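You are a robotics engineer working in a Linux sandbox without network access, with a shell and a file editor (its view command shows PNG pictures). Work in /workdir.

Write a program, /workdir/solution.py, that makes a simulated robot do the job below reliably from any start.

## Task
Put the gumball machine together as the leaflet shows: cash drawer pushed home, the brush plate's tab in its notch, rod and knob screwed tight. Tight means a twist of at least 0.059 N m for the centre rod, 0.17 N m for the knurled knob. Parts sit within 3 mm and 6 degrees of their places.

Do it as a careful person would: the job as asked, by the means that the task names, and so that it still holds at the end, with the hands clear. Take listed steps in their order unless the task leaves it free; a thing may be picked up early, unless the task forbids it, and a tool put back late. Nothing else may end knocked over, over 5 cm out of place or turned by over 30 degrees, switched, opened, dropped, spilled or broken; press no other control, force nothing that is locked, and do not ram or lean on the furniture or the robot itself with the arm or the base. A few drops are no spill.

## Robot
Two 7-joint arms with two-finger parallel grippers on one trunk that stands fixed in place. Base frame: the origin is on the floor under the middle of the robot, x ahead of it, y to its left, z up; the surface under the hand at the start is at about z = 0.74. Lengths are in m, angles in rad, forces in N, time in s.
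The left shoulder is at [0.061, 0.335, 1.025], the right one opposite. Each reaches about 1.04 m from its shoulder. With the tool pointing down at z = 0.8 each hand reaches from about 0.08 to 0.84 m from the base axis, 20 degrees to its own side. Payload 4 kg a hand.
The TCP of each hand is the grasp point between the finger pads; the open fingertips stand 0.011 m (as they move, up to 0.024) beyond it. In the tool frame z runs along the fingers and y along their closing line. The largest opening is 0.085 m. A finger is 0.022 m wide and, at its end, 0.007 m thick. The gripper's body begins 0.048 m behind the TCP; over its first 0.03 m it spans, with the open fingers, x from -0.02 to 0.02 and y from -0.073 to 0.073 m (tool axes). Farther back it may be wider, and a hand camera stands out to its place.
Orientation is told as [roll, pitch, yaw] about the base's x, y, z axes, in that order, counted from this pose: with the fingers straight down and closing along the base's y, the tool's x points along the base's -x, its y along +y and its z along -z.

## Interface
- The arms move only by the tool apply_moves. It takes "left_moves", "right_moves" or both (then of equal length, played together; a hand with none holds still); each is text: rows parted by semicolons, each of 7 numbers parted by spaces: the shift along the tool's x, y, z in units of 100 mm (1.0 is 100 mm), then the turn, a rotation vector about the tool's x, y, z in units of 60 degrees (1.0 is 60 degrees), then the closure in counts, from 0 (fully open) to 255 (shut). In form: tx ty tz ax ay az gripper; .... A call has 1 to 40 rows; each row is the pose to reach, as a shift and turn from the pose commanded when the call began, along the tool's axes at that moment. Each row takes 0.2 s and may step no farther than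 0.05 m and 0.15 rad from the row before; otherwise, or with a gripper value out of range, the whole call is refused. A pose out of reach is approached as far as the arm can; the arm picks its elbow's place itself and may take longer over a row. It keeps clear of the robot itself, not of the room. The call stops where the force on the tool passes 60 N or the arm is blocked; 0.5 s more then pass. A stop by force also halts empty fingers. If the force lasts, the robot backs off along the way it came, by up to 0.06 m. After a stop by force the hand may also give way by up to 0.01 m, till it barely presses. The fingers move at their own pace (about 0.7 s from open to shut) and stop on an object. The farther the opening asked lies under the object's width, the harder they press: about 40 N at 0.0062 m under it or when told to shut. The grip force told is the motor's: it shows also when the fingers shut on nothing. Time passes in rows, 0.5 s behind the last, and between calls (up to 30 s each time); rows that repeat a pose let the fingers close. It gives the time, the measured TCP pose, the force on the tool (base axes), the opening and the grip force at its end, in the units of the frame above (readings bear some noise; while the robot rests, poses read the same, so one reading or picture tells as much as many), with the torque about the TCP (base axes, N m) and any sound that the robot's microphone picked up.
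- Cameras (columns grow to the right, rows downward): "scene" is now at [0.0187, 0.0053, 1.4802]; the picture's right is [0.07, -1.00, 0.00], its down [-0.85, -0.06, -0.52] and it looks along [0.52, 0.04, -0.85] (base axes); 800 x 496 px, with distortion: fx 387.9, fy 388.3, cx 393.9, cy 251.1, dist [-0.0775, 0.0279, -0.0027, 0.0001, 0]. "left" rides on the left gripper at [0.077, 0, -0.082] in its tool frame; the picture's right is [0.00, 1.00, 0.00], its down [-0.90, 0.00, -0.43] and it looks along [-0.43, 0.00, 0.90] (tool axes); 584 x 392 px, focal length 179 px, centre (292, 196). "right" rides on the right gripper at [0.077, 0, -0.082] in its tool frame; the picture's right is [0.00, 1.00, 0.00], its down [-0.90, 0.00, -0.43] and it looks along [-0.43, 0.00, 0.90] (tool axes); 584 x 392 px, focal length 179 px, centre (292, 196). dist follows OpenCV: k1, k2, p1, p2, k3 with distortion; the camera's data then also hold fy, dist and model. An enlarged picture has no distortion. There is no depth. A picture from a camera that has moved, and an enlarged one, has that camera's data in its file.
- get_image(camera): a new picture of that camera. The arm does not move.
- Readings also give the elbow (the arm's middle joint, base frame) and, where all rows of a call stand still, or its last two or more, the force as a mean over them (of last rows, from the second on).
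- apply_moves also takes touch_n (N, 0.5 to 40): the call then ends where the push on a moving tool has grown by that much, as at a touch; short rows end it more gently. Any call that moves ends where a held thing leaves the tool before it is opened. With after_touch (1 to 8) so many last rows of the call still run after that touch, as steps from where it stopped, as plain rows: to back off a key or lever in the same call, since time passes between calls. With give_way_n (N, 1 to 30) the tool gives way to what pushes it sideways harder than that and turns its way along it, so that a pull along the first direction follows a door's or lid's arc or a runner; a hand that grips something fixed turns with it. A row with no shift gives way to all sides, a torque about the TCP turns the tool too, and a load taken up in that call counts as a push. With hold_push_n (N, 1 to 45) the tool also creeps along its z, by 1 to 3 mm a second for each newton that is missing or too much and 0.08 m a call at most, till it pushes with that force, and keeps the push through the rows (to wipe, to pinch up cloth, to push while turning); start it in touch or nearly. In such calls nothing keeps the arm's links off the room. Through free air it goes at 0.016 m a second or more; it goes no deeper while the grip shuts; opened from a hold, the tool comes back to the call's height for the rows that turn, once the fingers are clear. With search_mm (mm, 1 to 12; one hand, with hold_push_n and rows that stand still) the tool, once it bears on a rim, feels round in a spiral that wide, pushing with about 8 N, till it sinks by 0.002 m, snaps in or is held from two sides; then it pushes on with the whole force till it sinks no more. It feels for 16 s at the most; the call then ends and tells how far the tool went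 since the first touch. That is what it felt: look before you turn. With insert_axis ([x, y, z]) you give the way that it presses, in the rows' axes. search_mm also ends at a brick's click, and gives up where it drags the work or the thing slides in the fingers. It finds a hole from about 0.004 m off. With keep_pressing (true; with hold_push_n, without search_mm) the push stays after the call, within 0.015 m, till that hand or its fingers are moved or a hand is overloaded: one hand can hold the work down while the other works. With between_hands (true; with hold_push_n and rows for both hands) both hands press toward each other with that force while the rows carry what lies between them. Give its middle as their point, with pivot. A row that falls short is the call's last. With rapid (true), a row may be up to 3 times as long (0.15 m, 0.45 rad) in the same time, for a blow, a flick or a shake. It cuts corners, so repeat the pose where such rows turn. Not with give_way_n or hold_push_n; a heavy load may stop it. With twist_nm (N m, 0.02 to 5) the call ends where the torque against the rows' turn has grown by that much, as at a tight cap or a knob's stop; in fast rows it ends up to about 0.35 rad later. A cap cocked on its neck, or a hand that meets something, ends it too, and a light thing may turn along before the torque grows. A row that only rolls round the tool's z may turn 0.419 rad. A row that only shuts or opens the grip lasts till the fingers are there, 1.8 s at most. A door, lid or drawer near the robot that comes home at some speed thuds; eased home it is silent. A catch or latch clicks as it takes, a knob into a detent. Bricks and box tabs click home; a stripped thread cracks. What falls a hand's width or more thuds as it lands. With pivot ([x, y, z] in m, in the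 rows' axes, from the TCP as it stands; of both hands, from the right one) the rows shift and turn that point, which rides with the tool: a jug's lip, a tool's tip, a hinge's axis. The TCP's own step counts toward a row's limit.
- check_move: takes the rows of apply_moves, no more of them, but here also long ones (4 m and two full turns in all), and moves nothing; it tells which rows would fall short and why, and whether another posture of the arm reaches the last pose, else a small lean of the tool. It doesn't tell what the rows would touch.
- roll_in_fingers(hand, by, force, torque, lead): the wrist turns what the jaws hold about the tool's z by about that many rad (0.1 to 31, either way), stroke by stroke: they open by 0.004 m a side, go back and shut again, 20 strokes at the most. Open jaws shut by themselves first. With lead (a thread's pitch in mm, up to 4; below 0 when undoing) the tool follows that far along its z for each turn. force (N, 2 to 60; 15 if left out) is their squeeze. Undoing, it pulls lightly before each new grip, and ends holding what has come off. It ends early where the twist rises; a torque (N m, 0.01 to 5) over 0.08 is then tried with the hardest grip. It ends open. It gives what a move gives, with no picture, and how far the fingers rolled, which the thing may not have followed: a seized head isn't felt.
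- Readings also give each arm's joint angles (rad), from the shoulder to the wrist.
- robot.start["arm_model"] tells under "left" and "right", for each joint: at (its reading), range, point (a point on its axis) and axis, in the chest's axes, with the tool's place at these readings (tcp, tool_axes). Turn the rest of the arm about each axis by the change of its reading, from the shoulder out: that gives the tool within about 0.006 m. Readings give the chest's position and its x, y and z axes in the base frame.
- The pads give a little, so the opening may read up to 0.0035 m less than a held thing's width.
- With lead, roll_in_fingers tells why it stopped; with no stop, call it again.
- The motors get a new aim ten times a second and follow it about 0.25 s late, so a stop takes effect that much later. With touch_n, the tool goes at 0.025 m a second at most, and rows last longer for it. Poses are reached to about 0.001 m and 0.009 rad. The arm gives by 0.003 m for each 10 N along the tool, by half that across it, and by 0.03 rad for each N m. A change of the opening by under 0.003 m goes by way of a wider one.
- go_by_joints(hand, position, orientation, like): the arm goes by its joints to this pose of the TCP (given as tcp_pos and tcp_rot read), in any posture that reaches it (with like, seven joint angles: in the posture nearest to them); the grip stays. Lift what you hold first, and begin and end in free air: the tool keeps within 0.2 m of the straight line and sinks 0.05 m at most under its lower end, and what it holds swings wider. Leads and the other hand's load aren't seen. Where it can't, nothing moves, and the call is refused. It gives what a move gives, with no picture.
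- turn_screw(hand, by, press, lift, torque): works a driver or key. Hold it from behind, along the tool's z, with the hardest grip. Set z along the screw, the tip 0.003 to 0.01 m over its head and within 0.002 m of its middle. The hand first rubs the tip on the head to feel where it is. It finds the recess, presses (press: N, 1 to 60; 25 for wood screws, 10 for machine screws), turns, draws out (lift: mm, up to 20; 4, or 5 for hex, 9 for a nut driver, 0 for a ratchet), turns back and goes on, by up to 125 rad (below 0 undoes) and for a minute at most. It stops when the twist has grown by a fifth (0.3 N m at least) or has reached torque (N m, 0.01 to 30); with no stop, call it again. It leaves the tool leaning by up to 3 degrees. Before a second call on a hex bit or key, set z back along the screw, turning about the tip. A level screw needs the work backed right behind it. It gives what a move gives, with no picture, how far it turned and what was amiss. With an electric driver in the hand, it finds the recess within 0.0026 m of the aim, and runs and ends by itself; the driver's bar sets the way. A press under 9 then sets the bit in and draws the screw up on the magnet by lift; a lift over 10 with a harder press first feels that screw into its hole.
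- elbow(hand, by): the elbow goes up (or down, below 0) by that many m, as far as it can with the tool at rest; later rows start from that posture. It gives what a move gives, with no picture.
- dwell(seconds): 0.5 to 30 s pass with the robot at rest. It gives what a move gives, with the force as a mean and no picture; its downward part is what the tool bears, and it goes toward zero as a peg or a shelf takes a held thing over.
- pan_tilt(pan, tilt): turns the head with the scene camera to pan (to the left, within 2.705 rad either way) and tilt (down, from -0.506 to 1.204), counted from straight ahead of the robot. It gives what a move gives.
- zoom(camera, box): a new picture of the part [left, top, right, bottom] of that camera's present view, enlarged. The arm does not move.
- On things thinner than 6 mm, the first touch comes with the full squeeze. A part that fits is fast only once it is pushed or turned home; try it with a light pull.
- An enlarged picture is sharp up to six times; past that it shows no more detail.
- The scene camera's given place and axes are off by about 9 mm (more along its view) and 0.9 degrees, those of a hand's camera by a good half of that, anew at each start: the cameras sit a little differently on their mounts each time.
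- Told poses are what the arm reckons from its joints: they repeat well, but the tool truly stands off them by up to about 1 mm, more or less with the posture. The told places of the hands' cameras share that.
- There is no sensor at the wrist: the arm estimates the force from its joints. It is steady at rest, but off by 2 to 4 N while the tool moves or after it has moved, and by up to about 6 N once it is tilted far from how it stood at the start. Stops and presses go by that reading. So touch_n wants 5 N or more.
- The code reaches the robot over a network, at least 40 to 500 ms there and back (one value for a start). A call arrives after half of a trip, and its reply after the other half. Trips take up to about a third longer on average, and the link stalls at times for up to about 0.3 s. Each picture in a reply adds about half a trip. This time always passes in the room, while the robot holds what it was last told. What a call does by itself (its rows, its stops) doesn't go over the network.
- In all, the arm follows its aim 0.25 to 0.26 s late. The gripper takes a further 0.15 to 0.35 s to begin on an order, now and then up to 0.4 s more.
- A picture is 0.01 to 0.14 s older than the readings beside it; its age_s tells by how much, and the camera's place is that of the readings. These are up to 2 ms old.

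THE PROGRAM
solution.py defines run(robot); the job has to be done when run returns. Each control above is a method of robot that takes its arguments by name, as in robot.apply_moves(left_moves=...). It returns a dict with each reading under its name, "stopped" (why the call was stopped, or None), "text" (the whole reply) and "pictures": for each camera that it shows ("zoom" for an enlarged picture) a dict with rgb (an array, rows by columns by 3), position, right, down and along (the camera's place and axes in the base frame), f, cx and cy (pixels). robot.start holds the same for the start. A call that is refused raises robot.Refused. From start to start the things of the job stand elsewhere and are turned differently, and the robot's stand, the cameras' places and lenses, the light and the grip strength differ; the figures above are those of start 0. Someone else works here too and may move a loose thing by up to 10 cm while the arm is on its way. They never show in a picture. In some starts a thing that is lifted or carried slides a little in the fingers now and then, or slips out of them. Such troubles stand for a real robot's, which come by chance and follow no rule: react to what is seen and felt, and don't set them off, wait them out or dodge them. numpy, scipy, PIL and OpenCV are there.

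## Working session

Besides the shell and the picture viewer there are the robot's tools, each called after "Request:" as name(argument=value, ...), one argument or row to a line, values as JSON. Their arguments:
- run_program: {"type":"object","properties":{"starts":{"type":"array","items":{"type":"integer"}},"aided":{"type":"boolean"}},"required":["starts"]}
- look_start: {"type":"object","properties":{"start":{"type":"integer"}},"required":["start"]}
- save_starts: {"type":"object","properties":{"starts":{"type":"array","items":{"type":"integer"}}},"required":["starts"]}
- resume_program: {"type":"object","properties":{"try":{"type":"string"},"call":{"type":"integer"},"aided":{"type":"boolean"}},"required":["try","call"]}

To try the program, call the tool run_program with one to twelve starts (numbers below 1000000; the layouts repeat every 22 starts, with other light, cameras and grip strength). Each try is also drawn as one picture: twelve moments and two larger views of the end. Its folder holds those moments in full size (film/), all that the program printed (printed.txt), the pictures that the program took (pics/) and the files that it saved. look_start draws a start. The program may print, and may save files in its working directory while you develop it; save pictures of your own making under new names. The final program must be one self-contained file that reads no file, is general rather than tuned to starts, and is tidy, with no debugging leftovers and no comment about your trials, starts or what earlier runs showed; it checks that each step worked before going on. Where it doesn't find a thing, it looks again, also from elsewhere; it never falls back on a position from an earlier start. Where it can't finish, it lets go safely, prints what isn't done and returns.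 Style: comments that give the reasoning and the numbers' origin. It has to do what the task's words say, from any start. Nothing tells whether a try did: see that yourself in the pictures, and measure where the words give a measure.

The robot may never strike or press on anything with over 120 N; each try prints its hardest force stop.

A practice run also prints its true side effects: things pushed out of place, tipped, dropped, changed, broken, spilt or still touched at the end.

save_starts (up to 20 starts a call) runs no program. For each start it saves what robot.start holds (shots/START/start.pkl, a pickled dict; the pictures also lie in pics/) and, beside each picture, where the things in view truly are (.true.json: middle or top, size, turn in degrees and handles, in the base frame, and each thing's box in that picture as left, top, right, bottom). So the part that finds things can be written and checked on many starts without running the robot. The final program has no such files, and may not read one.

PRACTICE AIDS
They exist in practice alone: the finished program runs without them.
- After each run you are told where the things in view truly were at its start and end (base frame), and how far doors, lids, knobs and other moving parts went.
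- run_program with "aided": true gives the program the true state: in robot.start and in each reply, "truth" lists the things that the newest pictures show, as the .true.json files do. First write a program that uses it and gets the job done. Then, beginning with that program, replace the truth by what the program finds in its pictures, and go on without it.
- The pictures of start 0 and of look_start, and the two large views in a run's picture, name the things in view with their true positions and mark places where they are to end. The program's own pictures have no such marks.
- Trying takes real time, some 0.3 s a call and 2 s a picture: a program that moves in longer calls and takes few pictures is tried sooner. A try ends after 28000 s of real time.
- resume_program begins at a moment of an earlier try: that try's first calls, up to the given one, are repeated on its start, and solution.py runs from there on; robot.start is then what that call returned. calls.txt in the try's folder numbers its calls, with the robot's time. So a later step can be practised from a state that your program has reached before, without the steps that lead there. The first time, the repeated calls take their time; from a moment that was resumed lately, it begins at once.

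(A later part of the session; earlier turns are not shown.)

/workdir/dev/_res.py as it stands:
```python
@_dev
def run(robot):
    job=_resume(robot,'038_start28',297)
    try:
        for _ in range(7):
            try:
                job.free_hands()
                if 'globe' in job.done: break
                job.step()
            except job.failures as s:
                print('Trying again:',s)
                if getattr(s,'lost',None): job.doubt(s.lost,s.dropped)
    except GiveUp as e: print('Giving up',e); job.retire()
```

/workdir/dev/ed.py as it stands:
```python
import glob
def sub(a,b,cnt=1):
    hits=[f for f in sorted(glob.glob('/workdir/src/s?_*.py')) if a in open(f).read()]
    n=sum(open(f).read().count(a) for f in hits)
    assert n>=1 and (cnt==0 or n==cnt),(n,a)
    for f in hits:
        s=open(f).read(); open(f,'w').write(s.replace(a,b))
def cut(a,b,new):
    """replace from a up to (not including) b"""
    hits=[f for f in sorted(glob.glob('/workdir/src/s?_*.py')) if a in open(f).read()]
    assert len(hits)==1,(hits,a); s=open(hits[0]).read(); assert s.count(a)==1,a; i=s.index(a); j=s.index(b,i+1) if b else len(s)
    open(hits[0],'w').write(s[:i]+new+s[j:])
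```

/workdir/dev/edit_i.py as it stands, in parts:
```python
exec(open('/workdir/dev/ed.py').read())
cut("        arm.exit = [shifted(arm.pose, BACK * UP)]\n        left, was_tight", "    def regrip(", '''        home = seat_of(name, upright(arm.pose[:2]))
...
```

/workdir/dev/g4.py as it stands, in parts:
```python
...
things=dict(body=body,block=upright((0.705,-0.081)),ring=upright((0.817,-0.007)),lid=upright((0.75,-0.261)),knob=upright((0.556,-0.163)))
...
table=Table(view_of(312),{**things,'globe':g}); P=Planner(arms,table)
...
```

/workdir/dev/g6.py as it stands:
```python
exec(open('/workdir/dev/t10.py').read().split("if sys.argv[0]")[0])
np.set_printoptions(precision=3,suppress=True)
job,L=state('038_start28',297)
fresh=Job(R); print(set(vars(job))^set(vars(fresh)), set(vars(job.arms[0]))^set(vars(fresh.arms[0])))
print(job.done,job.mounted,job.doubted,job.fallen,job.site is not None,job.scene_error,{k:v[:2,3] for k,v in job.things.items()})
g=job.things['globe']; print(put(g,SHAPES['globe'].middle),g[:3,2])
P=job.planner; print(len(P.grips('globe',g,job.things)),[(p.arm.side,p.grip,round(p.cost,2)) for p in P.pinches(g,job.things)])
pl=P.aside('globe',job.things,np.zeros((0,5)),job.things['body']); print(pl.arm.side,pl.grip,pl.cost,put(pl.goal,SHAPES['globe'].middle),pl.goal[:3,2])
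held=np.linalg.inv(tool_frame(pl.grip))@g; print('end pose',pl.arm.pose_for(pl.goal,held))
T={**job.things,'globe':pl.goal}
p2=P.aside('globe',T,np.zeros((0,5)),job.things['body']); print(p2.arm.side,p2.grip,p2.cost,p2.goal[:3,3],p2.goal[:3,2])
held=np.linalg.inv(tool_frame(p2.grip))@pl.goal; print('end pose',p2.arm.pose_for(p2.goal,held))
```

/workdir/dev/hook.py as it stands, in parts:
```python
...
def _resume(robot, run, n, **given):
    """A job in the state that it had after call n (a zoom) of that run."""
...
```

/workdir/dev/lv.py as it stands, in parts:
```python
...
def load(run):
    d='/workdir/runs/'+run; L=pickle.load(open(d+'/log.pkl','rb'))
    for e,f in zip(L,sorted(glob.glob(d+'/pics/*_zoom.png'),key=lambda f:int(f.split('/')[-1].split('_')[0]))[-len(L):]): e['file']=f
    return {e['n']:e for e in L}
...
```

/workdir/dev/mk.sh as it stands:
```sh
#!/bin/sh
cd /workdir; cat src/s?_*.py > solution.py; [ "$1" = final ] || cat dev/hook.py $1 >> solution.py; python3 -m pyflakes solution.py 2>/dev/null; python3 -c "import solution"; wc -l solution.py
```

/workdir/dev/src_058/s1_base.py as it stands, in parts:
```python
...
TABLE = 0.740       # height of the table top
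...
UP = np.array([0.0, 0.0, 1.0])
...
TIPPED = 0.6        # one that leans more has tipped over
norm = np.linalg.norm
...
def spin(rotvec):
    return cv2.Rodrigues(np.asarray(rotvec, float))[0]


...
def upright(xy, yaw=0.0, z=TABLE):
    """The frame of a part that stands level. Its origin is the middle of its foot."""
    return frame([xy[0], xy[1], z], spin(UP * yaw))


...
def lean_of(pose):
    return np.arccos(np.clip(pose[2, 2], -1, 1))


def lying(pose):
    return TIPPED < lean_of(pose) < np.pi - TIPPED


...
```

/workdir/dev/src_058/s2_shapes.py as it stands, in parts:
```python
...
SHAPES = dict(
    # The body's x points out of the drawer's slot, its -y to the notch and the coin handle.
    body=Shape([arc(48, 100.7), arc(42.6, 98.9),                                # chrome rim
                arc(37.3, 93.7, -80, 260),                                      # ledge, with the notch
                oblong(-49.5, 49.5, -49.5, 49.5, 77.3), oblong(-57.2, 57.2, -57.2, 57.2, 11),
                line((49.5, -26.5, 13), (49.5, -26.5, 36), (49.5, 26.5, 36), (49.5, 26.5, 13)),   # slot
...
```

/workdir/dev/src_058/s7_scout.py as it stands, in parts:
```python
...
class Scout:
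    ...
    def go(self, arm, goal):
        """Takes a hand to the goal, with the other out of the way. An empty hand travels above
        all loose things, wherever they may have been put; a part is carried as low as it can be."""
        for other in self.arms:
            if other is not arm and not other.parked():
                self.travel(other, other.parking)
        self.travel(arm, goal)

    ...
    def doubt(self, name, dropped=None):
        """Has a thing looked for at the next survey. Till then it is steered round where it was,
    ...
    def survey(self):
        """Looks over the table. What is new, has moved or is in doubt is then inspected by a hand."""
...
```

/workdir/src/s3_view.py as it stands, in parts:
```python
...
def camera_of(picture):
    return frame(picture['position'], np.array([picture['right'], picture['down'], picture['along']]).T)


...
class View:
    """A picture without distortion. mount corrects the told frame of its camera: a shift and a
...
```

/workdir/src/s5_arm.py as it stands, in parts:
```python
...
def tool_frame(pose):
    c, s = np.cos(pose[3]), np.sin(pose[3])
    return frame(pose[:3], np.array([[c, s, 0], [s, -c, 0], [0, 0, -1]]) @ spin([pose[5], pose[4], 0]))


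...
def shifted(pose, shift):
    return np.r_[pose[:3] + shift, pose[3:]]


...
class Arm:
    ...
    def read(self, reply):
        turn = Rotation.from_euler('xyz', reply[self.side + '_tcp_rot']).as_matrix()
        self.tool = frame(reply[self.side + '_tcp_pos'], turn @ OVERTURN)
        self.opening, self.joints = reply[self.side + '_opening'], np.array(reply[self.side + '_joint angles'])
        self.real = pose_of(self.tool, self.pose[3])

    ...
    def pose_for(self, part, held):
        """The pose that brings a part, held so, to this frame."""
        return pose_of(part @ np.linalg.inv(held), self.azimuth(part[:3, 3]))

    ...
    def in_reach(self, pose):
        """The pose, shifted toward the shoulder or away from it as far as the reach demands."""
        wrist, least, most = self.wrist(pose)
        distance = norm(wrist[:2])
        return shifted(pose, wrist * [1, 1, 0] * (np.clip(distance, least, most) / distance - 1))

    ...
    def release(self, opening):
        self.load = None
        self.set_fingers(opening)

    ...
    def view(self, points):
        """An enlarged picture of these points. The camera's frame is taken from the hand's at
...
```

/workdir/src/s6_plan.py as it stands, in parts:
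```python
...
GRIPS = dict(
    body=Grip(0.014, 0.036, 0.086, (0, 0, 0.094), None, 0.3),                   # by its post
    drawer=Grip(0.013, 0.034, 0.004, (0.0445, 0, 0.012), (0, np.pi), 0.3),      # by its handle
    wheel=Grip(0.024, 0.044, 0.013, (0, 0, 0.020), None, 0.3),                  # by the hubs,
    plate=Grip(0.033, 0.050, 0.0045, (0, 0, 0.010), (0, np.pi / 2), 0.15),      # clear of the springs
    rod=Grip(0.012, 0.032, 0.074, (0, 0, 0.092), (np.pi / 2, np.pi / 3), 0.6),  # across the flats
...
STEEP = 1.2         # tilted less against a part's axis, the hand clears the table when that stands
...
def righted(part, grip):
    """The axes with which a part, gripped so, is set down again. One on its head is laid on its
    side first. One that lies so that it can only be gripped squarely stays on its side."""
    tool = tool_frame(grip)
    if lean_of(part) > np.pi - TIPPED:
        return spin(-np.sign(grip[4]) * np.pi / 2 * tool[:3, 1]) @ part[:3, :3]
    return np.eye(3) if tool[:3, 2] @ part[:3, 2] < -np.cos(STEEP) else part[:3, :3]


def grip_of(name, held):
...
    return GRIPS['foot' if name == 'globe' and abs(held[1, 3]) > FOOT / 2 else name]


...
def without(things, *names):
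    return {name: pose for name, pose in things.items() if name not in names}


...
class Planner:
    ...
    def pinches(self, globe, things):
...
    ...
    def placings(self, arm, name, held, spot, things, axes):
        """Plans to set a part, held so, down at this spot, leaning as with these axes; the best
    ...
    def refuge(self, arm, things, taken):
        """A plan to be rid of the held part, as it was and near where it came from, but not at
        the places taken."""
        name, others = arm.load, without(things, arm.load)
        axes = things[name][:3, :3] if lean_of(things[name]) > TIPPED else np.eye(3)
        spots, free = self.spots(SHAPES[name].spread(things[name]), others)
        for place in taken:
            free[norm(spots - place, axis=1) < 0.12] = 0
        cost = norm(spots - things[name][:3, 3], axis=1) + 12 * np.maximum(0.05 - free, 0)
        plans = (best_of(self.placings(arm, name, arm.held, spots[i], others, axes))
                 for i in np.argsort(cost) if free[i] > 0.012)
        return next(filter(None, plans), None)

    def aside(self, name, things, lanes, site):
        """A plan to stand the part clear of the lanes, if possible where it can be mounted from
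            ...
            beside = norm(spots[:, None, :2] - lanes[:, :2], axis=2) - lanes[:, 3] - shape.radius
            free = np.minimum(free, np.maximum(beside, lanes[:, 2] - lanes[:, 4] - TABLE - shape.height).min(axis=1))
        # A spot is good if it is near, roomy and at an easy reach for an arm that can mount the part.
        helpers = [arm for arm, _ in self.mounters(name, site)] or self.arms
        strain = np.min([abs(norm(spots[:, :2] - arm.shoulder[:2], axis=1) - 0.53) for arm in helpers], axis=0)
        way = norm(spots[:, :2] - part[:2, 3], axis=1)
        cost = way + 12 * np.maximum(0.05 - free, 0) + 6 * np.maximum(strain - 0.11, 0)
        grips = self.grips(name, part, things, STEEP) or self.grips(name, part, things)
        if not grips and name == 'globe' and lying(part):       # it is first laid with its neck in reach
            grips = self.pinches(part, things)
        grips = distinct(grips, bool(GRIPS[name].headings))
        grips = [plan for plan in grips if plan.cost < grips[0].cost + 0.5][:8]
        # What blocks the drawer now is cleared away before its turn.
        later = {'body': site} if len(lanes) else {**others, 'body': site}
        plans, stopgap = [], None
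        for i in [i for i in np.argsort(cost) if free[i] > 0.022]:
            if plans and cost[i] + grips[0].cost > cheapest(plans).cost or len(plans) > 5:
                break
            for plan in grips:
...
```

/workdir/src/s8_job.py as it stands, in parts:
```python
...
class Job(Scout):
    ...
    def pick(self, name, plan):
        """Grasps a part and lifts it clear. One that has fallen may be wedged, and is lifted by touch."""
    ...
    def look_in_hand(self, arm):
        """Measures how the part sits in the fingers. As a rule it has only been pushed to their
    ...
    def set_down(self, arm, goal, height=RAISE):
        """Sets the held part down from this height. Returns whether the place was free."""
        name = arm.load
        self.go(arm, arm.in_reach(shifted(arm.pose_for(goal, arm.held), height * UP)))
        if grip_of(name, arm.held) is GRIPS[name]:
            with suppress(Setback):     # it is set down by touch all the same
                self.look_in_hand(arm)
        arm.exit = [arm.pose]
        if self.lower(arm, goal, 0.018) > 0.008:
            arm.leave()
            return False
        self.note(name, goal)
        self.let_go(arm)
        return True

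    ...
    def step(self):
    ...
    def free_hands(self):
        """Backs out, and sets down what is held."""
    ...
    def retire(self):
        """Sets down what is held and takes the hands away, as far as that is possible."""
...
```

View /workdir/pics/m1.png

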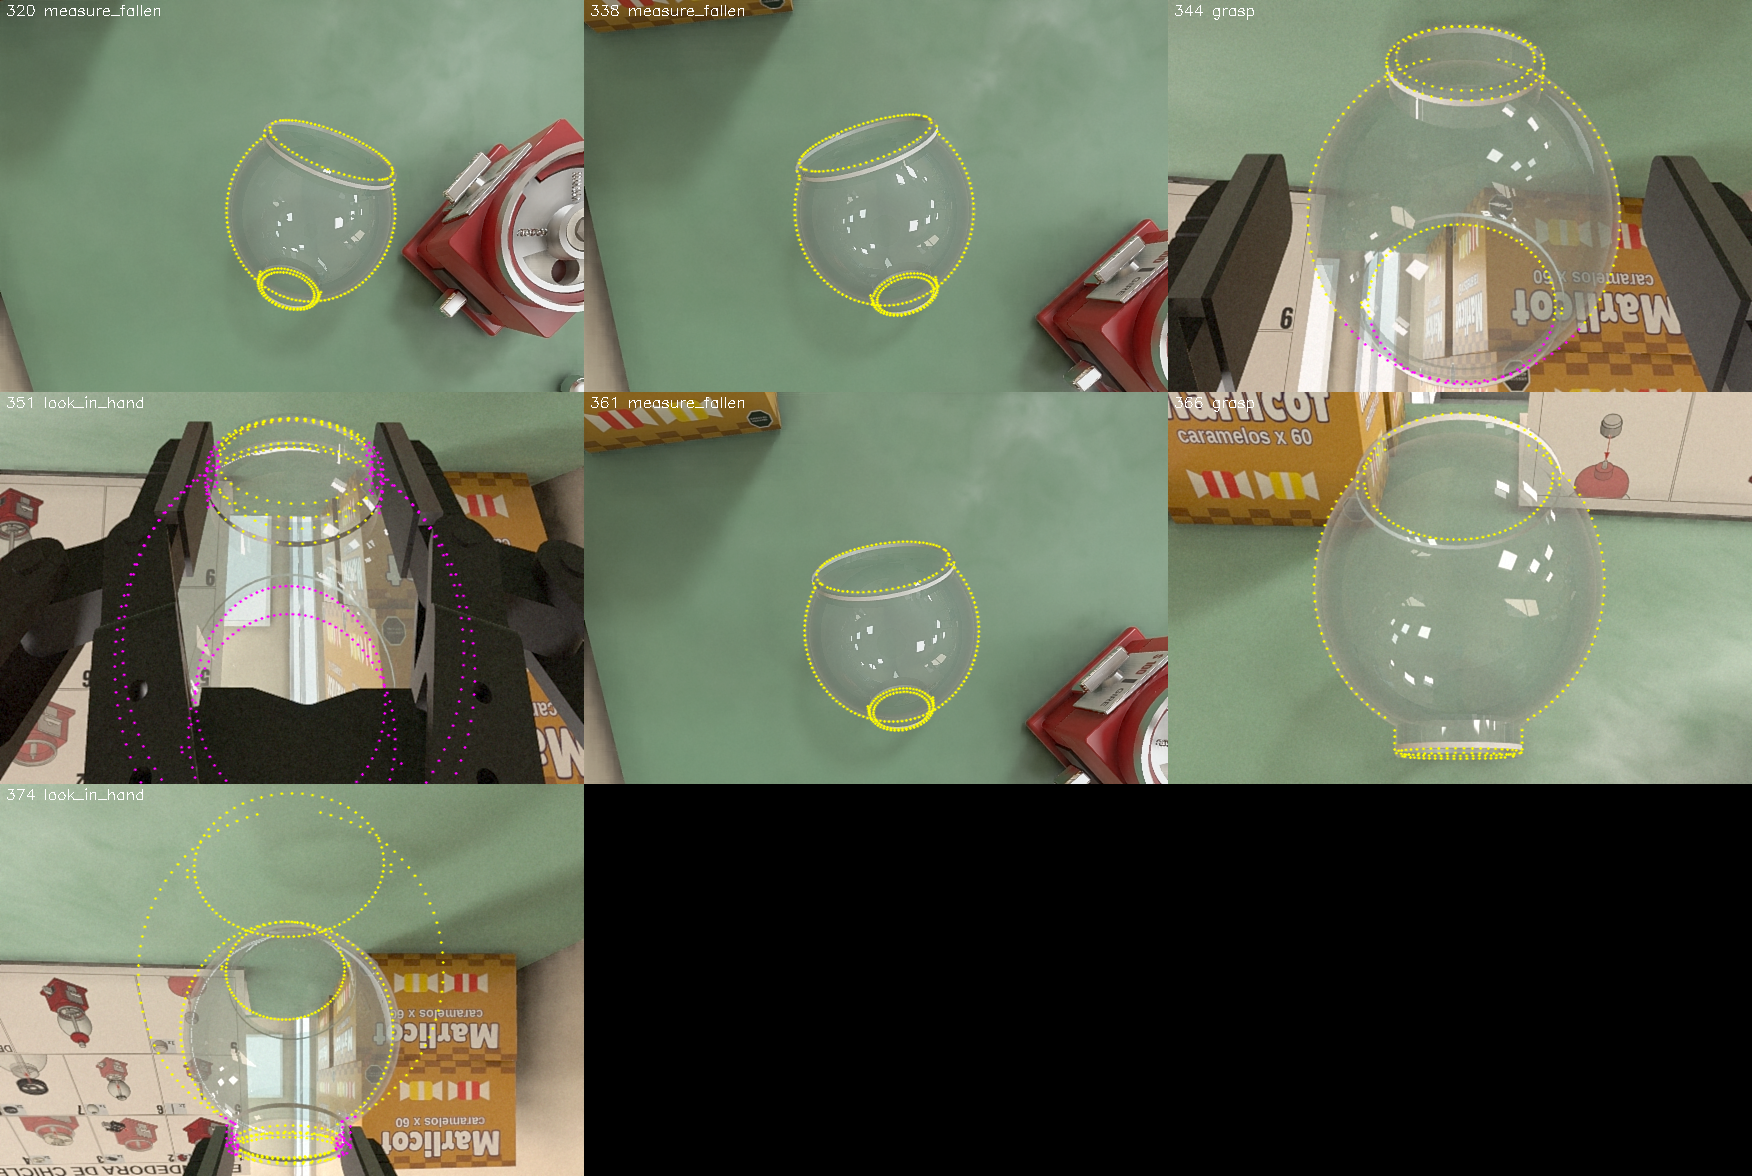

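View /workdir/runs/061_start28/film.png

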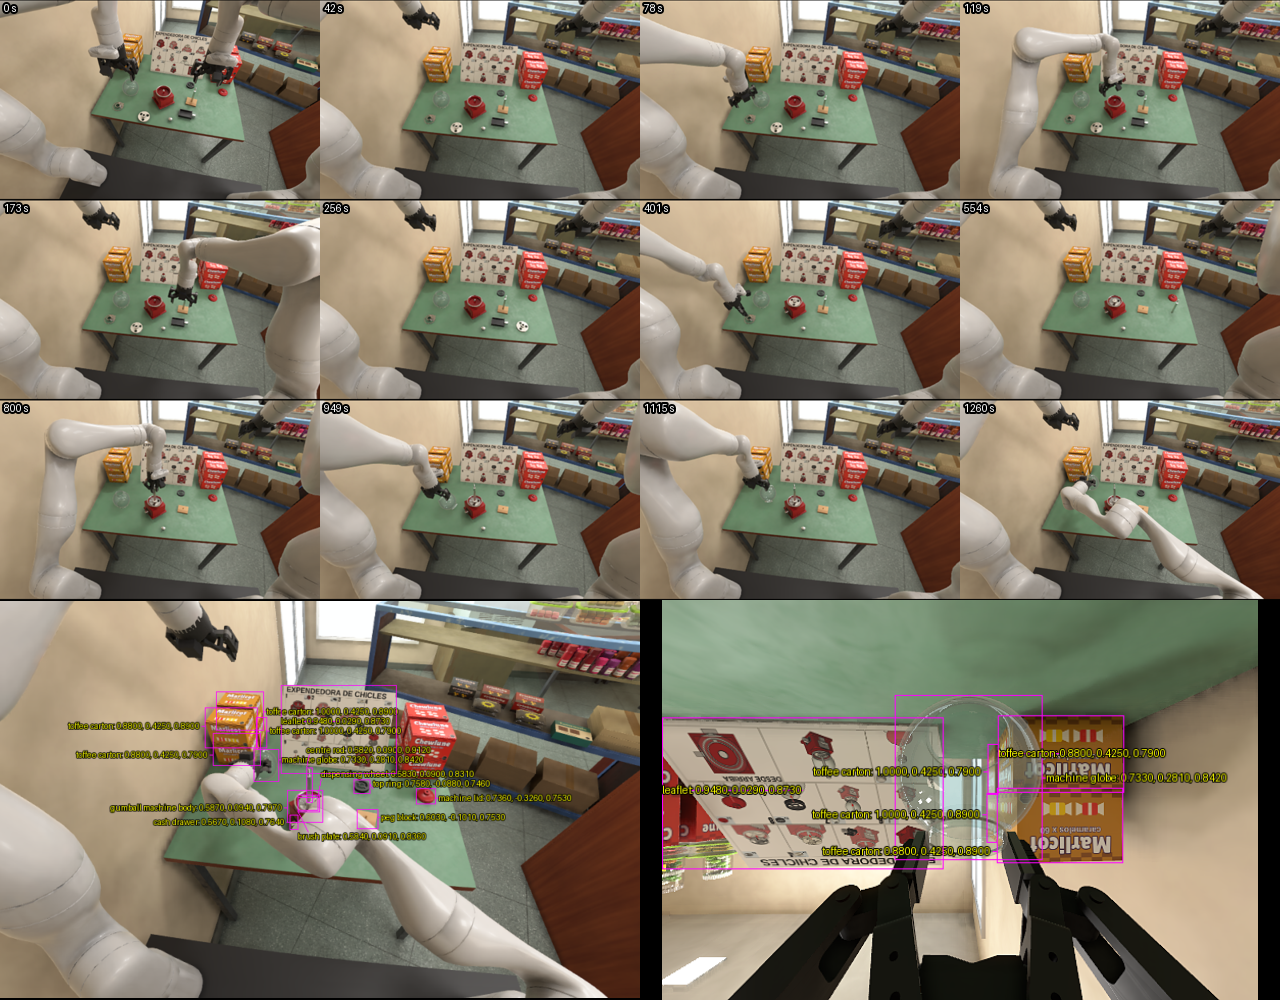

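```bash
cd /workdir; ls -l --time-style=full-iso runs/061_start28/pics/*zoom.png | awk '{print $7,$9}' | sed -n '1p;2p;$p'; python3 - <<'EOF'
exec(open('/workdir/dev/ed.py').read())
sub("""    side first. One that lies so that it can only be gripped squarely stays on its side.\"\"\"
    tool = tool_frame(grip)
    if lean_of(part) > np.pi - TIPPED:
        return spin(-np.sign(grip[4]) * np.pi / 2 * tool[:3, 1]) @ part[:3, :3]
    return np.eye(3) if tool[:3, 2] @ part[:3, 2] < -np.cos(STEEP) else part[:3, :3]
""","""    side first. One that lies so that it can only be gripped squarely stays on its side. The globe,
    taken by its foot, is laid on that and its belly, with its neck off the table.\"\"\"
    tool = tool_frame(grip)
    along_axis = tool[:3, 2] @ part[:3, 2]
    if lean_of(part) > np.pi - TIPPED:
        return spin(-np.sign(grip[4]) * np.pi / 2 * tool[:3, 1]) @ part[:3, :3]
    if along_axis > np.cos(STEEP):
        level = np.cross(part[:3, 2], UP)
        return spin((lean_of(part) - lean_of(SHAPES['globe'].rests[1])) * level / norm(level)) @ part[:3, :3]
    return np.eye(3) if along_axis < -np.cos(STEEP) else part[:3, :3]
""")
sub("""        if not grips and name == 'globe' and lying(part):       # it is first laid with its neck in reach
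            grips = self.pinches(part, things)
""","""        # A neck that points down is hard to get at, and the globe swings in such a grip.
        if name == 'globe' and lying(part) and (not grips or lean_of(part) > 1.75):
            grips = self.pinches(part, things) or grips
""")
sub("""        \"\"\"A plan to be rid of the held part, as it was and near where it came from, but not at
        the places taken.\"\"\"
        name, others = arm.load, without(things, arm.load)
        axes = things[name][:3, :3] if lean_of(things[name]) > TIPPED else np.eye(3)
""","""        \"\"\"A plan to be rid of the held part, upright or else as it lay, near where it came from but
        not at the places taken.\"\"\"
        name, others = arm.load, without(things, arm.load)
        rests = [np.eye(3), things[name][:3, :3]][:1 + (lean_of(things[name]) > TIPPED)]
""")
sub("""                 for i in np.argsort(cost) if free[i] > 0.012)
""","""                 for i in np.argsort(cost) if free[i] > 0.012 for axes in rests)
""")
sub("""        self.go(arm, arm.in_reach(shifted(arm.pose_for(goal, arm.held), height * UP)))
        if grip_of(name, arm.held) is GRIPS[name]:
            with suppress(Setback):     # it is set down by touch all the same
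                self.look_in_hand(arm)
""","""        for _ in range(3):      # a part that has swung in the fingers is turned back, and measured again
            self.go(arm, arm.in_reach(shifted(arm.pose_for(goal, arm.held), height * UP)))
            axis = arm.held[:3, 2]
            if grip_of(name, arm.held) is GRIPS[name]:
                with suppress(Setback):     # it is set down by touch all the same
                    self.look_in_hand(arm)
            if axis @ arm.held[:3, 2] > np.cos(0.2):
                break
""")
EOF
sh dev/mk.sh final; cat > dev/g7.py <<'EOF'
import sys; sys.path.insert(0,'/workdir/dev')
from g4 import *
Z=np.zeros((0,5))
for rest in SHAPES['globe'].rests[:1:-1]:
   for xy in ((0.68,0.25),(0.55,0.35),(0.6,-0.3))[:3 if lean_of(rest)>2 else 1]:
    row=[]; t=time.time()
    for yaw in np.arange(12)*np.pi/6:
        p=upright(xy,yaw)@rest; T={**things,'globe':p}; s=''
        if xy[1]<0: T.pop('lid'); T.pop('knob')
        for k in range(3):
            pl=P.aside('globe',T,Z,body)
            if not pl: s+='-'; break
            held=np.linalg.inv(tool_frame(pl.grip))@T['globe']
            s+='%s%s(%.1f>%.1f)'%(pl.arm.side[0],'P' if grip_of('globe',held) is GRIPS['foot'] else 'N',pl.grip[4],pl.arm.pose_for(pl.goal,held)[4])
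            T['globe']=pl.goal
            if lean_of(pl.goal)<.1: break
        row.append(s)
    print(round(lean_of(rest),2),xy,'  '.join(row),'%.0fs'%(time.time()-t),flush=True)
EOF
timeout 150 python3 dev/g7.py;python3 dev/g6.py 038_start28 | tail -4
```

```text
00:00:00.000000000 runs/061_start28/pics/350_zoom.png
00:00:00.000000000 runs/061_start28/pics/354_zoom.png
00:00:00.000000000 runs/061_start28/pics/434_zoom.png
2280 solution.py
2.16 (0.68, 0.25) lP(-0.1>0.8)lN(-0.4>0.9)  lP(-0.1>0.8)lN(-0.3>0.9)  lP(-0.1>0.8)lN(-0.3>0.9)  lP(-0.1>0.8)lN(-0.2>1.1)  lP(0.1>-0.8)lN(-0.1>1.1)  lP(0.1>-0.8)lN(-0.1>1.1)  lP(0.1>-0.8)lN(-0.2>1.1)  lP(0.1>-0.8)lN(-0.1>1.1)  lP(0.1>-0.8)lN(-0.1>1.1)  lP(-0.1>0.8)lN(-0.2>1.1)  lP(-0.1>0.8)lN(-0.2>1.1)  lP(-0.1>0.8)lN(-0.1>1.1) 13s
2.16 (0.55, 0.35) lP(-0.1>0.8)lN(-0.2>1.1)  lP(-0.1>0.8)lN(-0.3>0.9)  lP(-0.1>0.8)lN(-0.4>0.9)  lP(-0.1>0.8)lN(-0.4>0.9)  lP(0.1>-0.8)lN(-0.3>0.9)  lP(0.1>-0.8)lN(-0.3>0.9)  lP(0.1>-0.8)lN(0.3>-0.9)  lP(0.1>-0.8)lN(0.1>-1.1)  lP(0.1>-0.8)lN(0.1>-1.1)  lP(0.1>-0.8)lN(0.2>-1.1)  lP(0.1>-0.8)lN(0.2>-1.1)  lP(-0.1>0.8)lN(0.1>-1.1) 12s
2.16 (0.6, -0.3) rP(-0.1>0.8)rN(0.2>-1.1)  rP(-0.1>0.8)rN(0.1>-1.1)  rP(-0.1>0.8)rN(0.2>-1.1)  rP(-0.1>0.8)rN(0.2>-1.1)  rP(-0.1>0.8)rN(0.1>-1.1)  rP(-0.1>0.8)rN(0.1>-1.1)  rP(0.1>-0.8)rN(0.2>-1.1)  rP(0.1>-0.8)rN(0.1>-1.1)  rP(-0.1>0.8)rN(0.1>-1.1)  rP(-0.1>0.8)rN(0.2>-1.1)  rP(0.1>1.0)rN(0.2>-1.1)  rP(0.1>1.0)rN(0.1>-1.1) 12s
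1.9 (0.68, 0.25) lP(0.1>0.8)lN(-0.3>0.9)  lP(0.1>0.8)lN(-0.3>0.9)  lP(0.1>0.8)lN(-0.4>0.9)  lP(-0.1>-0.8)lN(-0.1>1.1)  lP(-0.1>-0.8)lN(-0.1>1.1)  lN(0.3>0.3)rN(1.0>-0.9)  rN(0.8>-1.1)  lP(-0.1>-0.8)lN(-0.2>1.1)  lP(-0.1>-0.8)lN(-0.2>1.1)  lP(0.1>0.8)lN(-0.1>1.1)  lP(0.1>0.8)lN(-0.2>1.1)  lP(0.1>0.8)lN(-0.2>1.1) 13s
1.59 (0.68, 0.25) rP(0.4>0.8)lN(-0.1>1.1)  lN(-0.0>-0.0)rN(0.5>-1.1)  lN(0.0>0.0)rN(0.7>-0.9)  lN(-0.5>1.1)  lN(0.7>-0.9)  lN(0.0>0.0)lN(0.5>-1.1)  rN(-0.7>0.9)  lN(0.5>-1.1)  lN(0.5>-1.1)  rN(-0.7>0.9)  lN(-0.0>-0.0)lN(-0.7>0.9)  lP(0.4>0.8)lN(-0.3>0.9) 11s
left [ 0.647  0.304  0.844 -1.917 -0.138  0.   ] 1.3702284147903652 [0.6  0.32 0.8 ] [0.371 0.88  0.296]
end pose [0.535 0.27  0.793 1.172 0.752 0.   ]
left [ 0.623  0.374  0.83   1.172 -0.15  -0.   ] 1.4405987951647174 [0.56 0.3  0.74] [0. 0. 1.]
end pose [ 0.555  0.29   0.861  1.13   1.12  -0.   ]
```

```bash
cd /workdir; sed -i 's/for _ in range(7):/for _ in range(4):/' dev/_res.py; sh dev/mk.sh dev/_res.py
```

```text
2415 solution.py
```

Request:
resume_program(
  try="038_start28",
  call=297,
  aided=true,
)

```text
start 28: the program ran to its end; ended at 1190 s after 69 calls; force stops 0; side effects: none; picture: runs/062_start28/film.png
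truly, at the start (base frame, m): gumball machine body middle [0.587, 0.094, 0.797], turned 130.0 degrees; cash drawer middle [0.495, -0.078, 0.752], turned -94.0 degrees; dispensing wheel middle [0.43, 0.186, 0.753], turned -152.0 degrees; brush plate middle [0.478, 0.374, 0.747], turned 45.0 degrees; machine globe middle [0.615, 0.326, 0.796], turned 77.0 degrees; top ring middle [0.758, -0.088, 0.746], turned 52.0 degrees; machine lid middle [0.736, -0.326, 0.753], turned -155.0 degrees; centre rod middle [0.603, -0.101, 0.819], turned -98.0 degrees; knurled knob middle [0.44, 0.021, 0.749], turned -173.0 degrees; peg block middle [0.603, -0.101, 0.753], turned -98.0 degrees
truly, at the end (base frame, m): gumball machine body middle [0.587, 0.094, 0.797], turned 130.0 degrees; cash drawer middle [0.567, 0.108, 0.764], turned 130.0 degrees; dispensing wheel middle [0.583, 0.09, 0.831], turned -155.0 degrees; brush plate middle [0.584, 0.091, 0.836], turned 130.0 degrees; machine globe middle [0.582, 0.091, 0.89], turned -56.0 degrees; top ring middle [0.758, -0.088, 0.746], turned 52.0 degrees; machine lid middle [0.736, -0.326, 0.753], turned -155.0 degrees; centre rod middle [0.582, 0.09, 0.912], turned 127.0 degrees; knurled knob middle [0.44, 0.021, 0.749], turned -173.0 degrees; peg block middle [0.603, -0.101, 0.753], turned -98.0 degrees; gumball refill carton middle [0.88, -0.315, 0.89], turned -91.0 degrees; leaflet middle [0.948, 0.029, 0.873], turned -92.0 degrees
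0.64/1.00 lean 125.1 err [ 14.9  43.  125.7] tt124
[302 989s]   fallen globe mid [592.  269.6 792.3] lean 125.1 true [593. 270. 793.] 124
[302 989s] ASIDE globe
[302 989s] GRASP globe left h -1.92 t -0.16 cost 1.39
[306 1002s]   grasp globe m 0.69/1.00 lean 126.4 err [ 15.1  42.1 126.1] tt124
[309 1009s]   MOVED globe [-3.  1.  1.] yaw -354.0 tilt 128
[309 1009s]   opening 3.2
[311 1020s]   JOINTS left [1.3, 0.67, 1.27, 1.85, -0.12, 0.7, -0.98] elbow [0.14, 0.076, 1.3508]
[314 1028s]   lowered short -1.4 off [0.1 0.2] F [1.5 0.7 0.8]
[316 1032s] DOUBT globe dropped from [579.1 270.3 783.5]
[321 1064s]   measure_fallen globe m 0.66/1.00 lean 70.0 err [-28.1 -45.5  67.7] tt73
[321 1064s]   fallen globe mid [612.4 306.9 799.9] lean 70.0 true [613. 307. 800.] 73
[321 1064s] ASIDE globe
[321 1064s] GRASP globe left h 1.03 t -0.30 cost 1.39
[325 1076s]   grasp globe m 0.69/1.00 lean 72.0 err [-28.1 -45.9  69.2] tt73
[328 1084s]   opening 51.2
[330 1095s]   JOINTS left [1.26, 1.23, 1.4, 1.73, -0.4, 0.79, -1.18] elbow [0.19, -0.0468, 1.161]
[332 1096s]   look_in_hand globe m 0.20/0.53 lean 0.2 err [ -7.1 -21.1  20.5] tt23
[332 1096s]   look_in_hand globe m 0.66/0.65 lean 14.0 err [ 6.4  5.  20.1] tt23
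[332 1096s]   held: grip point at [-7.3  1.1 21.2] lean 14.0
[333 1099s]   JOINTS left [1.15, 1.02, 1.31, 1.71, -0.44, 0.83, -1.04] elbow [0.2159, 0.0042, 1.241]
[335 1101s]   look_in_hand globe m 0.44/0.71 lean 0.3 err [-0.7 -7.5  7.3] tt9
[335 1101s]   look_in_hand globe m 0.61/0.72 lean 0.3 err [ 0.2 -8.   7.3] tt9
[335 1101s]   held: grip point at [-7.3  1.1 21.2] lean 0.3
[337 1107s]   lowered short 1.2 off [-0.4  0.1] F [ 0.4 -0.2 -0.1]
[339 1110s] DOUBT globe dropped from [580. 300. 740.]
[344 1143s]   measure_fallen globe m 0.78/1.00 lean 0.0 err [-0.7 -0.3  0. ] tt0
[344 1143s]   fallen globe mid [580.3 311.7 796.5] lean 0.0 true [581. 312. 796.] 0
[344 1143s] GRASP globe left h -0.04 t 0.00 cost 0.00
[348 1152s]   grasp globe m 0.81/1.00 lean 0.0 err [-0.7 -0.5  0. ] tt0
[351 1160s]   opening 52.0
[355 1170s]   look_in_hand globe m 0.64/0.82 lean 0.1 err [-1.2  0.5  0.2] tt0
[355 1170s]   look_in_hand globe m 0.68/0.82 lean 0.1 err [-1.   0.4  0.2] tt0
[355 1170s]   held: grip point at [ 0.2  0.  14.9] lean 0.1
[357 1173s]   sight body m 0.65/1.00 lean 0.0 err [-1.   0.4  0. ] y-0.0 tt0
[360 1184s]   lowered short 0.2 off [ 1. -0.] F [0.8 0.5 4.4]
[364 1189s]   sits_right globe m 0.76/1.00 lean 0.0 err [-0.4 -0.2  0. ] tt0
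[364 1189s] END real 251s cpu 79s
```

```bash
cd /workdir; cat > dev/g8.py <<'EOF'
import sys; sys.path.insert(0,'/workdir/dev')
from g1 import *
import glob,random
def tab(view,new):
    smooth = cv2.GaussianBlur(view.channels, (0, 0), 1.2)
    g = -smooth[..., 1] / 2 - smooth[..., 2]
    if new: g=g*(smooth[...,1]<0.2)
    return np.median(smooth[g > 0.7 * np.percentile(g, 97)], axis=0)
rows=[]
for d in sorted(glob.glob('/workdir/runs/0[3-6]*')):
    fs=sorted(glob.glob(d+'/pics/*_zoom.json'),key=lambda f:int(f.split('/')[-1].split('_')[0]))[:5]+glob.glob(d+'/pics/0[0-9][1-9]_scene.json')[:1]
    for f in fs:
        j=json.load(open(f)); j['rgb']=np.array(Image.open(f[:-4]+'png').convert('RGB'))
        v=View(j,camera_of(j),np.zeros(6)); a,b=tab(v,0),tab(v,1)
        rows.append((j['position'][2]>1.4,abs(a-b)[1:].max(),b[1],f))
for sc in (True,False):
    r=[x for x in rows if x[0]==sc]; d=np.array([x[1] for x in r]); 
    print('scene' if sc else 'hand',len(r),'median %.3f p99 %.3f max %.3f'%(np.median(d),np.percentile(d,99),d.max()),'table red range',min(x[2] for x in r),max(x[2] for x in r))
    for x in sorted(r,key=lambda x:-x[1])[:4]: print('  ',x[1:])
EOF
timeout 250 python3 dev/g8.py
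cat > dev/_res.py <<'F'
@_dev
def run(robot):
    job=_resume(robot,'038_start28',297)
    job.survey()
    g=job.things['globe']; plan=job.planner.pinches(g,job.things)[0]; arm=plan.arm
    job.pick('globe',plan)
    goal=job.planner.placings(arm,'globe',arm.held,np.array([0.66,0.33,TABLE]),without(job.things,'globe'),g[:3,:3])[1].goal
    job.go(arm,shifted(arm.pose_for(goal,arm.held),0.07*UP))
    at=arm.tool@arm.held
    arm.release(0.076); print('DROPPED'); robot.dwell(seconds=3); job.doubt('globe',at)
    try:
        for _ in range(5):
            try:
                job.free_hands()
                if 'globe' in job.done: break
                job.step()
            except job.failures as s:
                print('Trying again:',s)
                if getattr(s,'lost',None): job.doubt(s.lost,s.dropped)
    except GiveUp as e: print('Giving up',e); job.retire()
F
sh dev/mk.sh dev/_res.py
```

```text
scene 140 median 0.005 p99 0.013 max 0.014 table red range -0.5625355 -0.1483905
   (np.float32(0.013916746), np.float32(-0.39277634), '/workdir/runs/061_start28/pics/350_zoom.json')
   (np.float32(0.013330832), np.float32(-0.39371008), '/workdir/runs/062_start28/pics/351_zoom.json')
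   (np.float32(0.013070539), np.float32(-0.39337182), '/workdir/runs/036_start28/pics/325_zoom.json')
   (np.float32(0.012803346), np.float32(-0.39286909), '/workdir/runs/036_start28/pics/322_zoom.json')
hand 245 median 0.000 p99 0.001 max 0.001 table red range -0.5934245 -0.27669525
   (np.float32(0.0014190078), np.float32(-0.3930804), '/workdir/runs/060_start216/pics/028_zoom.json')
   (np.float32(0.00091826916), np.float32(-0.38504854), '/workdir/runs/049_start14/pics/025_zoom.json')
   (np.float32(0.0008394718), np.float32(-0.4557869), '/workdir/runs/049_start18/pics/027_zoom.json')
   (np.float32(0.00013718009), np.float32(-0.453128), '/workdir/runs/058_start102/pics/025_zoom.json')
2422 solution.py
```

Request:
resume_program(
  try="038_start28",
  call=297,
  aided=true,
)

```text
start 28: the program ran to its end; ended at 1257 s after 83 calls; force stops 0; side effects: none; picture: runs/063_start28/film.png
truly, at the start (base frame, m): gumball machine body middle [0.587, 0.094, 0.797], turned 130.0 degrees; cash drawer middle [0.495, -0.078, 0.752], turned -94.0 degrees; dispensing wheel middle [0.43, 0.186, 0.753], turned -152.0 degrees; brush plate middle [0.478, 0.374, 0.747], turned 45.0 degrees; machine globe middle [0.615, 0.326, 0.796], turned 77.0 degrees; top ring middle [0.758, -0.088, 0.746], turned 52.0 degrees; machine lid middle [0.736, -0.326, 0.753], turned -155.0 degrees; centre rod middle [0.603, -0.101, 0.819], turned -98.0 degrees; knurled knob middle [0.44, 0.021, 0.749], turned -173.0 degrees; peg block middle [0.603, -0.101, 0.753], turned -98.0 degrees
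truly, at the end (base frame, m): gumball machine body middle [0.587, 0.094, 0.797], turned 130.0 degrees; cash drawer middle [0.567, 0.108, 0.764], turned 130.0 degrees; dispensing wheel middle [0.583, 0.09, 0.831], turned -155.0 degrees; brush plate middle [0.584, 0.091, 0.836], turned 130.0 degrees; machine globe middle [0.582, 0.09, 0.89], turned -74.0 degrees; top ring middle [0.758, -0.088, 0.746], turned 52.0 degrees; machine lid middle [0.736, -0.326, 0.753], turned -155.0 degrees; centre rod middle [0.582, 0.09, 0.912], turned 127.0 degrees; knurled knob middle [0.44, 0.021, 0.749], turned -173.0 degrees; peg block middle [0.603, -0.101, 0.753], turned -98.0 degrees; gumball refill carton middle [0.88, -0.315, 0.89], turned -91.0 degrees; leaflet middle [0.948, 0.029, 0.873], turned -92.0 degrees
[302 992s]   measure_fallen globe m 0.65/1.00 lean 125.0 err [ 14.8  43.1 125.7] tt124
[302 992s]   fallen globe mid [591.9 269.6 792.2] lean 125.0 true [593. 270. 793.] 124
[302 992s] GRASP globe left h 1.22 t -0.04 cost 0.11
[306 1004s]   grasp globe m 0.71/0.94 lean 124.6 err [ 15.5  43.4 125.5] tt124
[309 1012s]   opening 3.2
DROPPED
[312 1021s] DOUBT globe dropped from [698.3 303.6 896.5]
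[317 1061s]   measure_fallen globe m 0.60/1.00 lean 124.5 err [ 38.2 -24.8 122.1] tt124
[317 1061s]   fallen globe mid [666.6 328.7 792.1] lean 124.5 true [668. 329. 793.] 124
[317 1061s] ASIDE globe
[317 1061s] GRASP globe left h -0.55 t 0.15 cost 1.77
[321 1071s]   grasp globe m 0.67/0.94 lean 124.5 err [ 38.3 -25.3 122.6] tt124
[324 1078s]   opening 3.6
[328 1089s]   lowered short -0.3 off [ 1.3 -0.9] F [ 1.7 -0.1  2. ]
[330 1094s] DOUBT globe dropped from [623.7 331.5 783.5]
[335 1123s]   measure_fallen globe m 0.67/1.00 lean 70.0 err [ 24.7 -46.9  72.7] tt73
[335 1123s]   fallen globe mid [587.  371.6 800. ] lean 70.0 true [588. 372. 800.] 73
[335 1123s] ASIDE globe
[335 1123s] GRASP globe left h -1.07 t 0.10 cost 1.53
[339 1135s]   grasp globe m 0.53/1.00 lean 70.7 err [ 25.3 -47.3  72.1] tt73
[342 1143s]   opening 51.6
[346 1155s]   look_in_hand globe m 0.47/0.90 lean 0.3 err [-0.5  0.4  3.4] tt3
[346 1155s]   look_in_hand globe m 0.65/0.89 lean 0.6 err [-0.4  0.8  4. ] tt3
[346 1155s]   held: grip point at [ 7.3 -0.1 14.1] lean 0.6
[348 1161s]   lowered short 2.2 off [-0.6  0.2] F [ 1.9 -0.3 -0.4]
[350 1164s] DOUBT globe dropped from [540. 340. 740.]
[356 1202s]   measure_fallen globe m 0.58/1.00 lean 0.0 err [-1.3 -0.2  0. ] tt0
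[356 1202s]   fallen globe mid [538.7 339.8 796.5] lean 0.0 true [540. 340. 796.] 0
[356 1202s] GRASP globe left h 0.01 t 0.00 cost 0.00
[361 1220s]   grasp globe m 0.82/1.00 lean 0.0 err [-1.1 -0.   0. ] tt0
[364 1227s]   opening 51.2
[368 1237s]   look_in_hand globe m 0.56/0.82 lean 0.2 err [-0.5  0.2  0.7] tt0
[368 1237s]   look_in_hand globe m 0.67/0.82 lean 0.2 err [-0.2 -0.1  0.7] tt0
[368 1237s]   held: grip point at [ 0.5  0.1 14.4] lean 0.2
[370 1240s]   sight body m 0.63/1.00 lean 0.0 err [-0.2  0.1  0. ] y-0.0 tt0
[373 1251s]   lowered short 0.0 off [-0.8 -0.2] F [-2.1  1.7  4. ]
[377 1256s]   sits_right globe m 0.77/1.00 lean 0.0 err [-0.4  0.2  0. ] tt0
[377 1256s] END real 340s cpu 104s
```

```bash
cd /workdir; cat dev/mk.sh; sh dev/mk.sh final; wc -l solution.py; python3 -c "import solution; print('ok')"; awk 'length > 120' solution.py | wc -l; grep -n -i -E "dev|debug|trial|start [0-9]|truth|pickle|open\(|imwrite|savefig" solution.py | head -20; diff dev/final_058.py solution.py | head -300
```

```text
#!/bin/sh
cd /workdir; cat src/s?_*.py > solution.py; [ "$1" = final ] || cat dev/hook.py $1 >> solution.py; python3 -m pyflakes solution.py 2>/dev/null; python3 -c "import solution"; wc -l solution.py
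2280 solution.py
2280 solution.py
ok
0
406c406,407
<         greenness = -smooth[..., 1] / 2 - smooth[..., 2]
---
>         # Green against red and blue. An orange carton, with next to no blue, would outdo the table.
>         greenness = (-smooth[..., 1] / 2 - smooth[..., 2]) * (smooth[..., 1] < 0.2)
599c600
<             low |= norm((CELLS - pose[:3, 3])[..., :2], axis=2) < SHAPES[name].radius
---
>             low |= norm((CELLS - put(pose, SHAPES[name].middle))[..., :2], axis=2) < SHAPES[name].radius
900c901
<             if self.load and self.opening < GRIPS[self.load].width / 3:
---
>             if self.load and self.opening < grip_of(self.load, self.held).width / 3:
983c984,987
<     knob=Grip(0.0245, 0.046, 0.004, (0, 0, 0.009), None, 0.0))
---
>     knob=Grip(0.0245, 0.046, 0.004, (0, 0, 0.009), None, 0.0),
>     # The wall of the globe's foot, 8 mm high, in a frame on its edge whose z points out of the globe.
>     foot=Grip(0.003, 0.076, -0.0065, (0, 0, 0), None, 0.0))
> FOOT = 0.040        # that wall's radius
1062c1066,1067
<     side first. One that lies so that it can only be gripped squarely stays on its side."""
---
>     side first. One that lies so that it can only be gripped squarely stays on its side. The globe,
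>     taken by its foot, is laid on that and its belly, with its neck off the table."""
1063a1069
>     along_axis = tool[:3, 2] @ part[:3, 2]
1066c1072,1075
<     return np.eye(3) if tool[:3, 2] @ part[:3, 2] < -np.cos(STEEP) else part[:3, :3]
---
>     if along_axis > np.cos(STEEP):
>         level = np.cross(part[:3, 2], UP)
>         return spin((lean_of(part) - lean_of(SHAPES['globe'].rests[1])) * level / norm(level)) @ part[:3, :3]
>     return np.eye(3) if along_axis < -np.cos(STEEP) else part[:3, :3]
1069c1078,1083
< def rise_of(name, part):
---
> def grip_of(name, held):
>     """The grip on a part that has this frame in the tool's."""
>     return GRIPS['foot' if name == 'globe' and abs(held[1, 3]) > FOOT / 2 else name]
> 
> 
> def rise_of(grip, part):
1071c1085
<     return RAISE + GRIPS[name].point[2] * (lean_of(part) > TIPPED)
---
>     return RAISE + grip.point[2] * (lean_of(part) > TIPPED)
1095c1109,1113
<     return np.r_[hand_lumps(GRIPS[name].width), part_lumps(name, held)]
---
>     """The lumps of a hand with this load. A globe held by its foot lies on its side, and counts as
>     the ball that holds all of it."""
>     grip = grip_of(name, held)
>     load = [[*put(held, SHAPES[name].middle), 0.07, 0.07]] if grip is GRIPS['foot'] else part_lumps(name, held)
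>     return np.r_[hand_lumps(grip.width), load]
1208c1226
<                 poses = [pose, backed(pose, BACK / 2), backed(pose, BACK), shifted(pose, rise_of(name, part) * UP)]
---
>                 poses = [pose, backed(pose, BACK / 2), backed(pose, BACK), shifted(pose, rise_of(grip, part) * UP)]
1214a1233,1246
>     def pinches(self, globe, things):
>         """The ways to pick a lying globe up by the wall of its foot, the best first. It is pinched at
>         its side, where the closing line is level."""
>         foot, plans = globe @ frame(np.zeros(3), OVERTURN), []
>         headings = np.arctan2(foot[2, 1], foot[2, 0]) + np.array([0, np.pi])
>         # With more slant, the inner finger would meet the wall a second time.
>         for arm, heading, tilt, side in product(self.arms, headings, SLANTS[:6], (FOOT, -FOOT)):
>             wall = upright(side * unit(heading + np.pi / 2), z=0)
>             pose = pose_of(foot @ tool_frame(grip_pose('foot', wall, heading, tilt)), arm.azimuth(globe[:3, 3]))
>             poses = [pose, backed(pose, BACK), shifted(pose, RAISE * UP)]
>             cost = self.price(arm, poses, hand_lumps(GRIPS['foot'].opening), without(things, 'globe'))
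>             plans.append(Plan(cost, arm, pose, None))
>         return ranked(plans)
> 
1278,1279c1310,1311
<         """A plan to be rid of the held part, as it was and near where it came from, but not at
<         the places taken."""
---
>         """A plan to be rid of the held part, upright or else as it lay, near where it came from but
>         not at the places taken."""
1281c1313
<         axes = things[name][:3, :3] if lean_of(things[name]) > TIPPED else np.eye(3)
---
>         rests = [np.eye(3), things[name][:3, :3]][:1 + (lean_of(things[name]) > TIPPED)]
1287c1319
<                  for i in np.argsort(cost) if free[i] > 0.012)
---
>                  for i in np.argsort(cost) if free[i] > 0.012 for axes in rests)
1304a1337,1339
>         # A neck that points down is hard to get at, and the globe swings in such a grip.
>         if name == 'globe' and lying(part) and (not grips or lean_of(part) > 1.75):
>             grips = self.pinches(part, things) or grips
1806c1841,1842
<         arm, shape, grip, known = plan.arm, SHAPES[name], GRIPS[name], self.things[name]
---
>         arm, shape, known = plan.arm, SHAPES[name], self.things[name]
>         grip = grip_of(name, np.linalg.inv(tool_frame(plan.grip)) @ known)
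1839c1875
<         rise = rise_of(name, part)
---
>         rise = rise_of(grip_of(name, arm.held), part)
1896,1898c1932,1939
<         self.go(arm, arm.in_reach(shifted(arm.pose_for(goal, arm.held), height * UP)))
<         with suppress(Setback):     # it is set down by touch all the same
<             self.look_in_hand(arm)
---
>         for _ in range(3):      # a part that has swung in the fingers is turned back, and measured again
>             self.go(arm, arm.in_reach(shifted(arm.pose_for(goal, arm.held), height * UP)))
>             axis = arm.held[:3, 2]
>             if grip_of(name, arm.held) is GRIPS[name]:
>                 with suppress(Setback):     # it is set down by touch all the same
>                     self.look_in_hand(arm)
>             if axis @ arm.held[:3, 2] > np.cos(0.2):
>                 break
```

```bash
cd /workdir; cp solution.py dev/final_064.py; rm -rf dev/src_064; cp -r src dev/src_064
```

```text
(no output)
```

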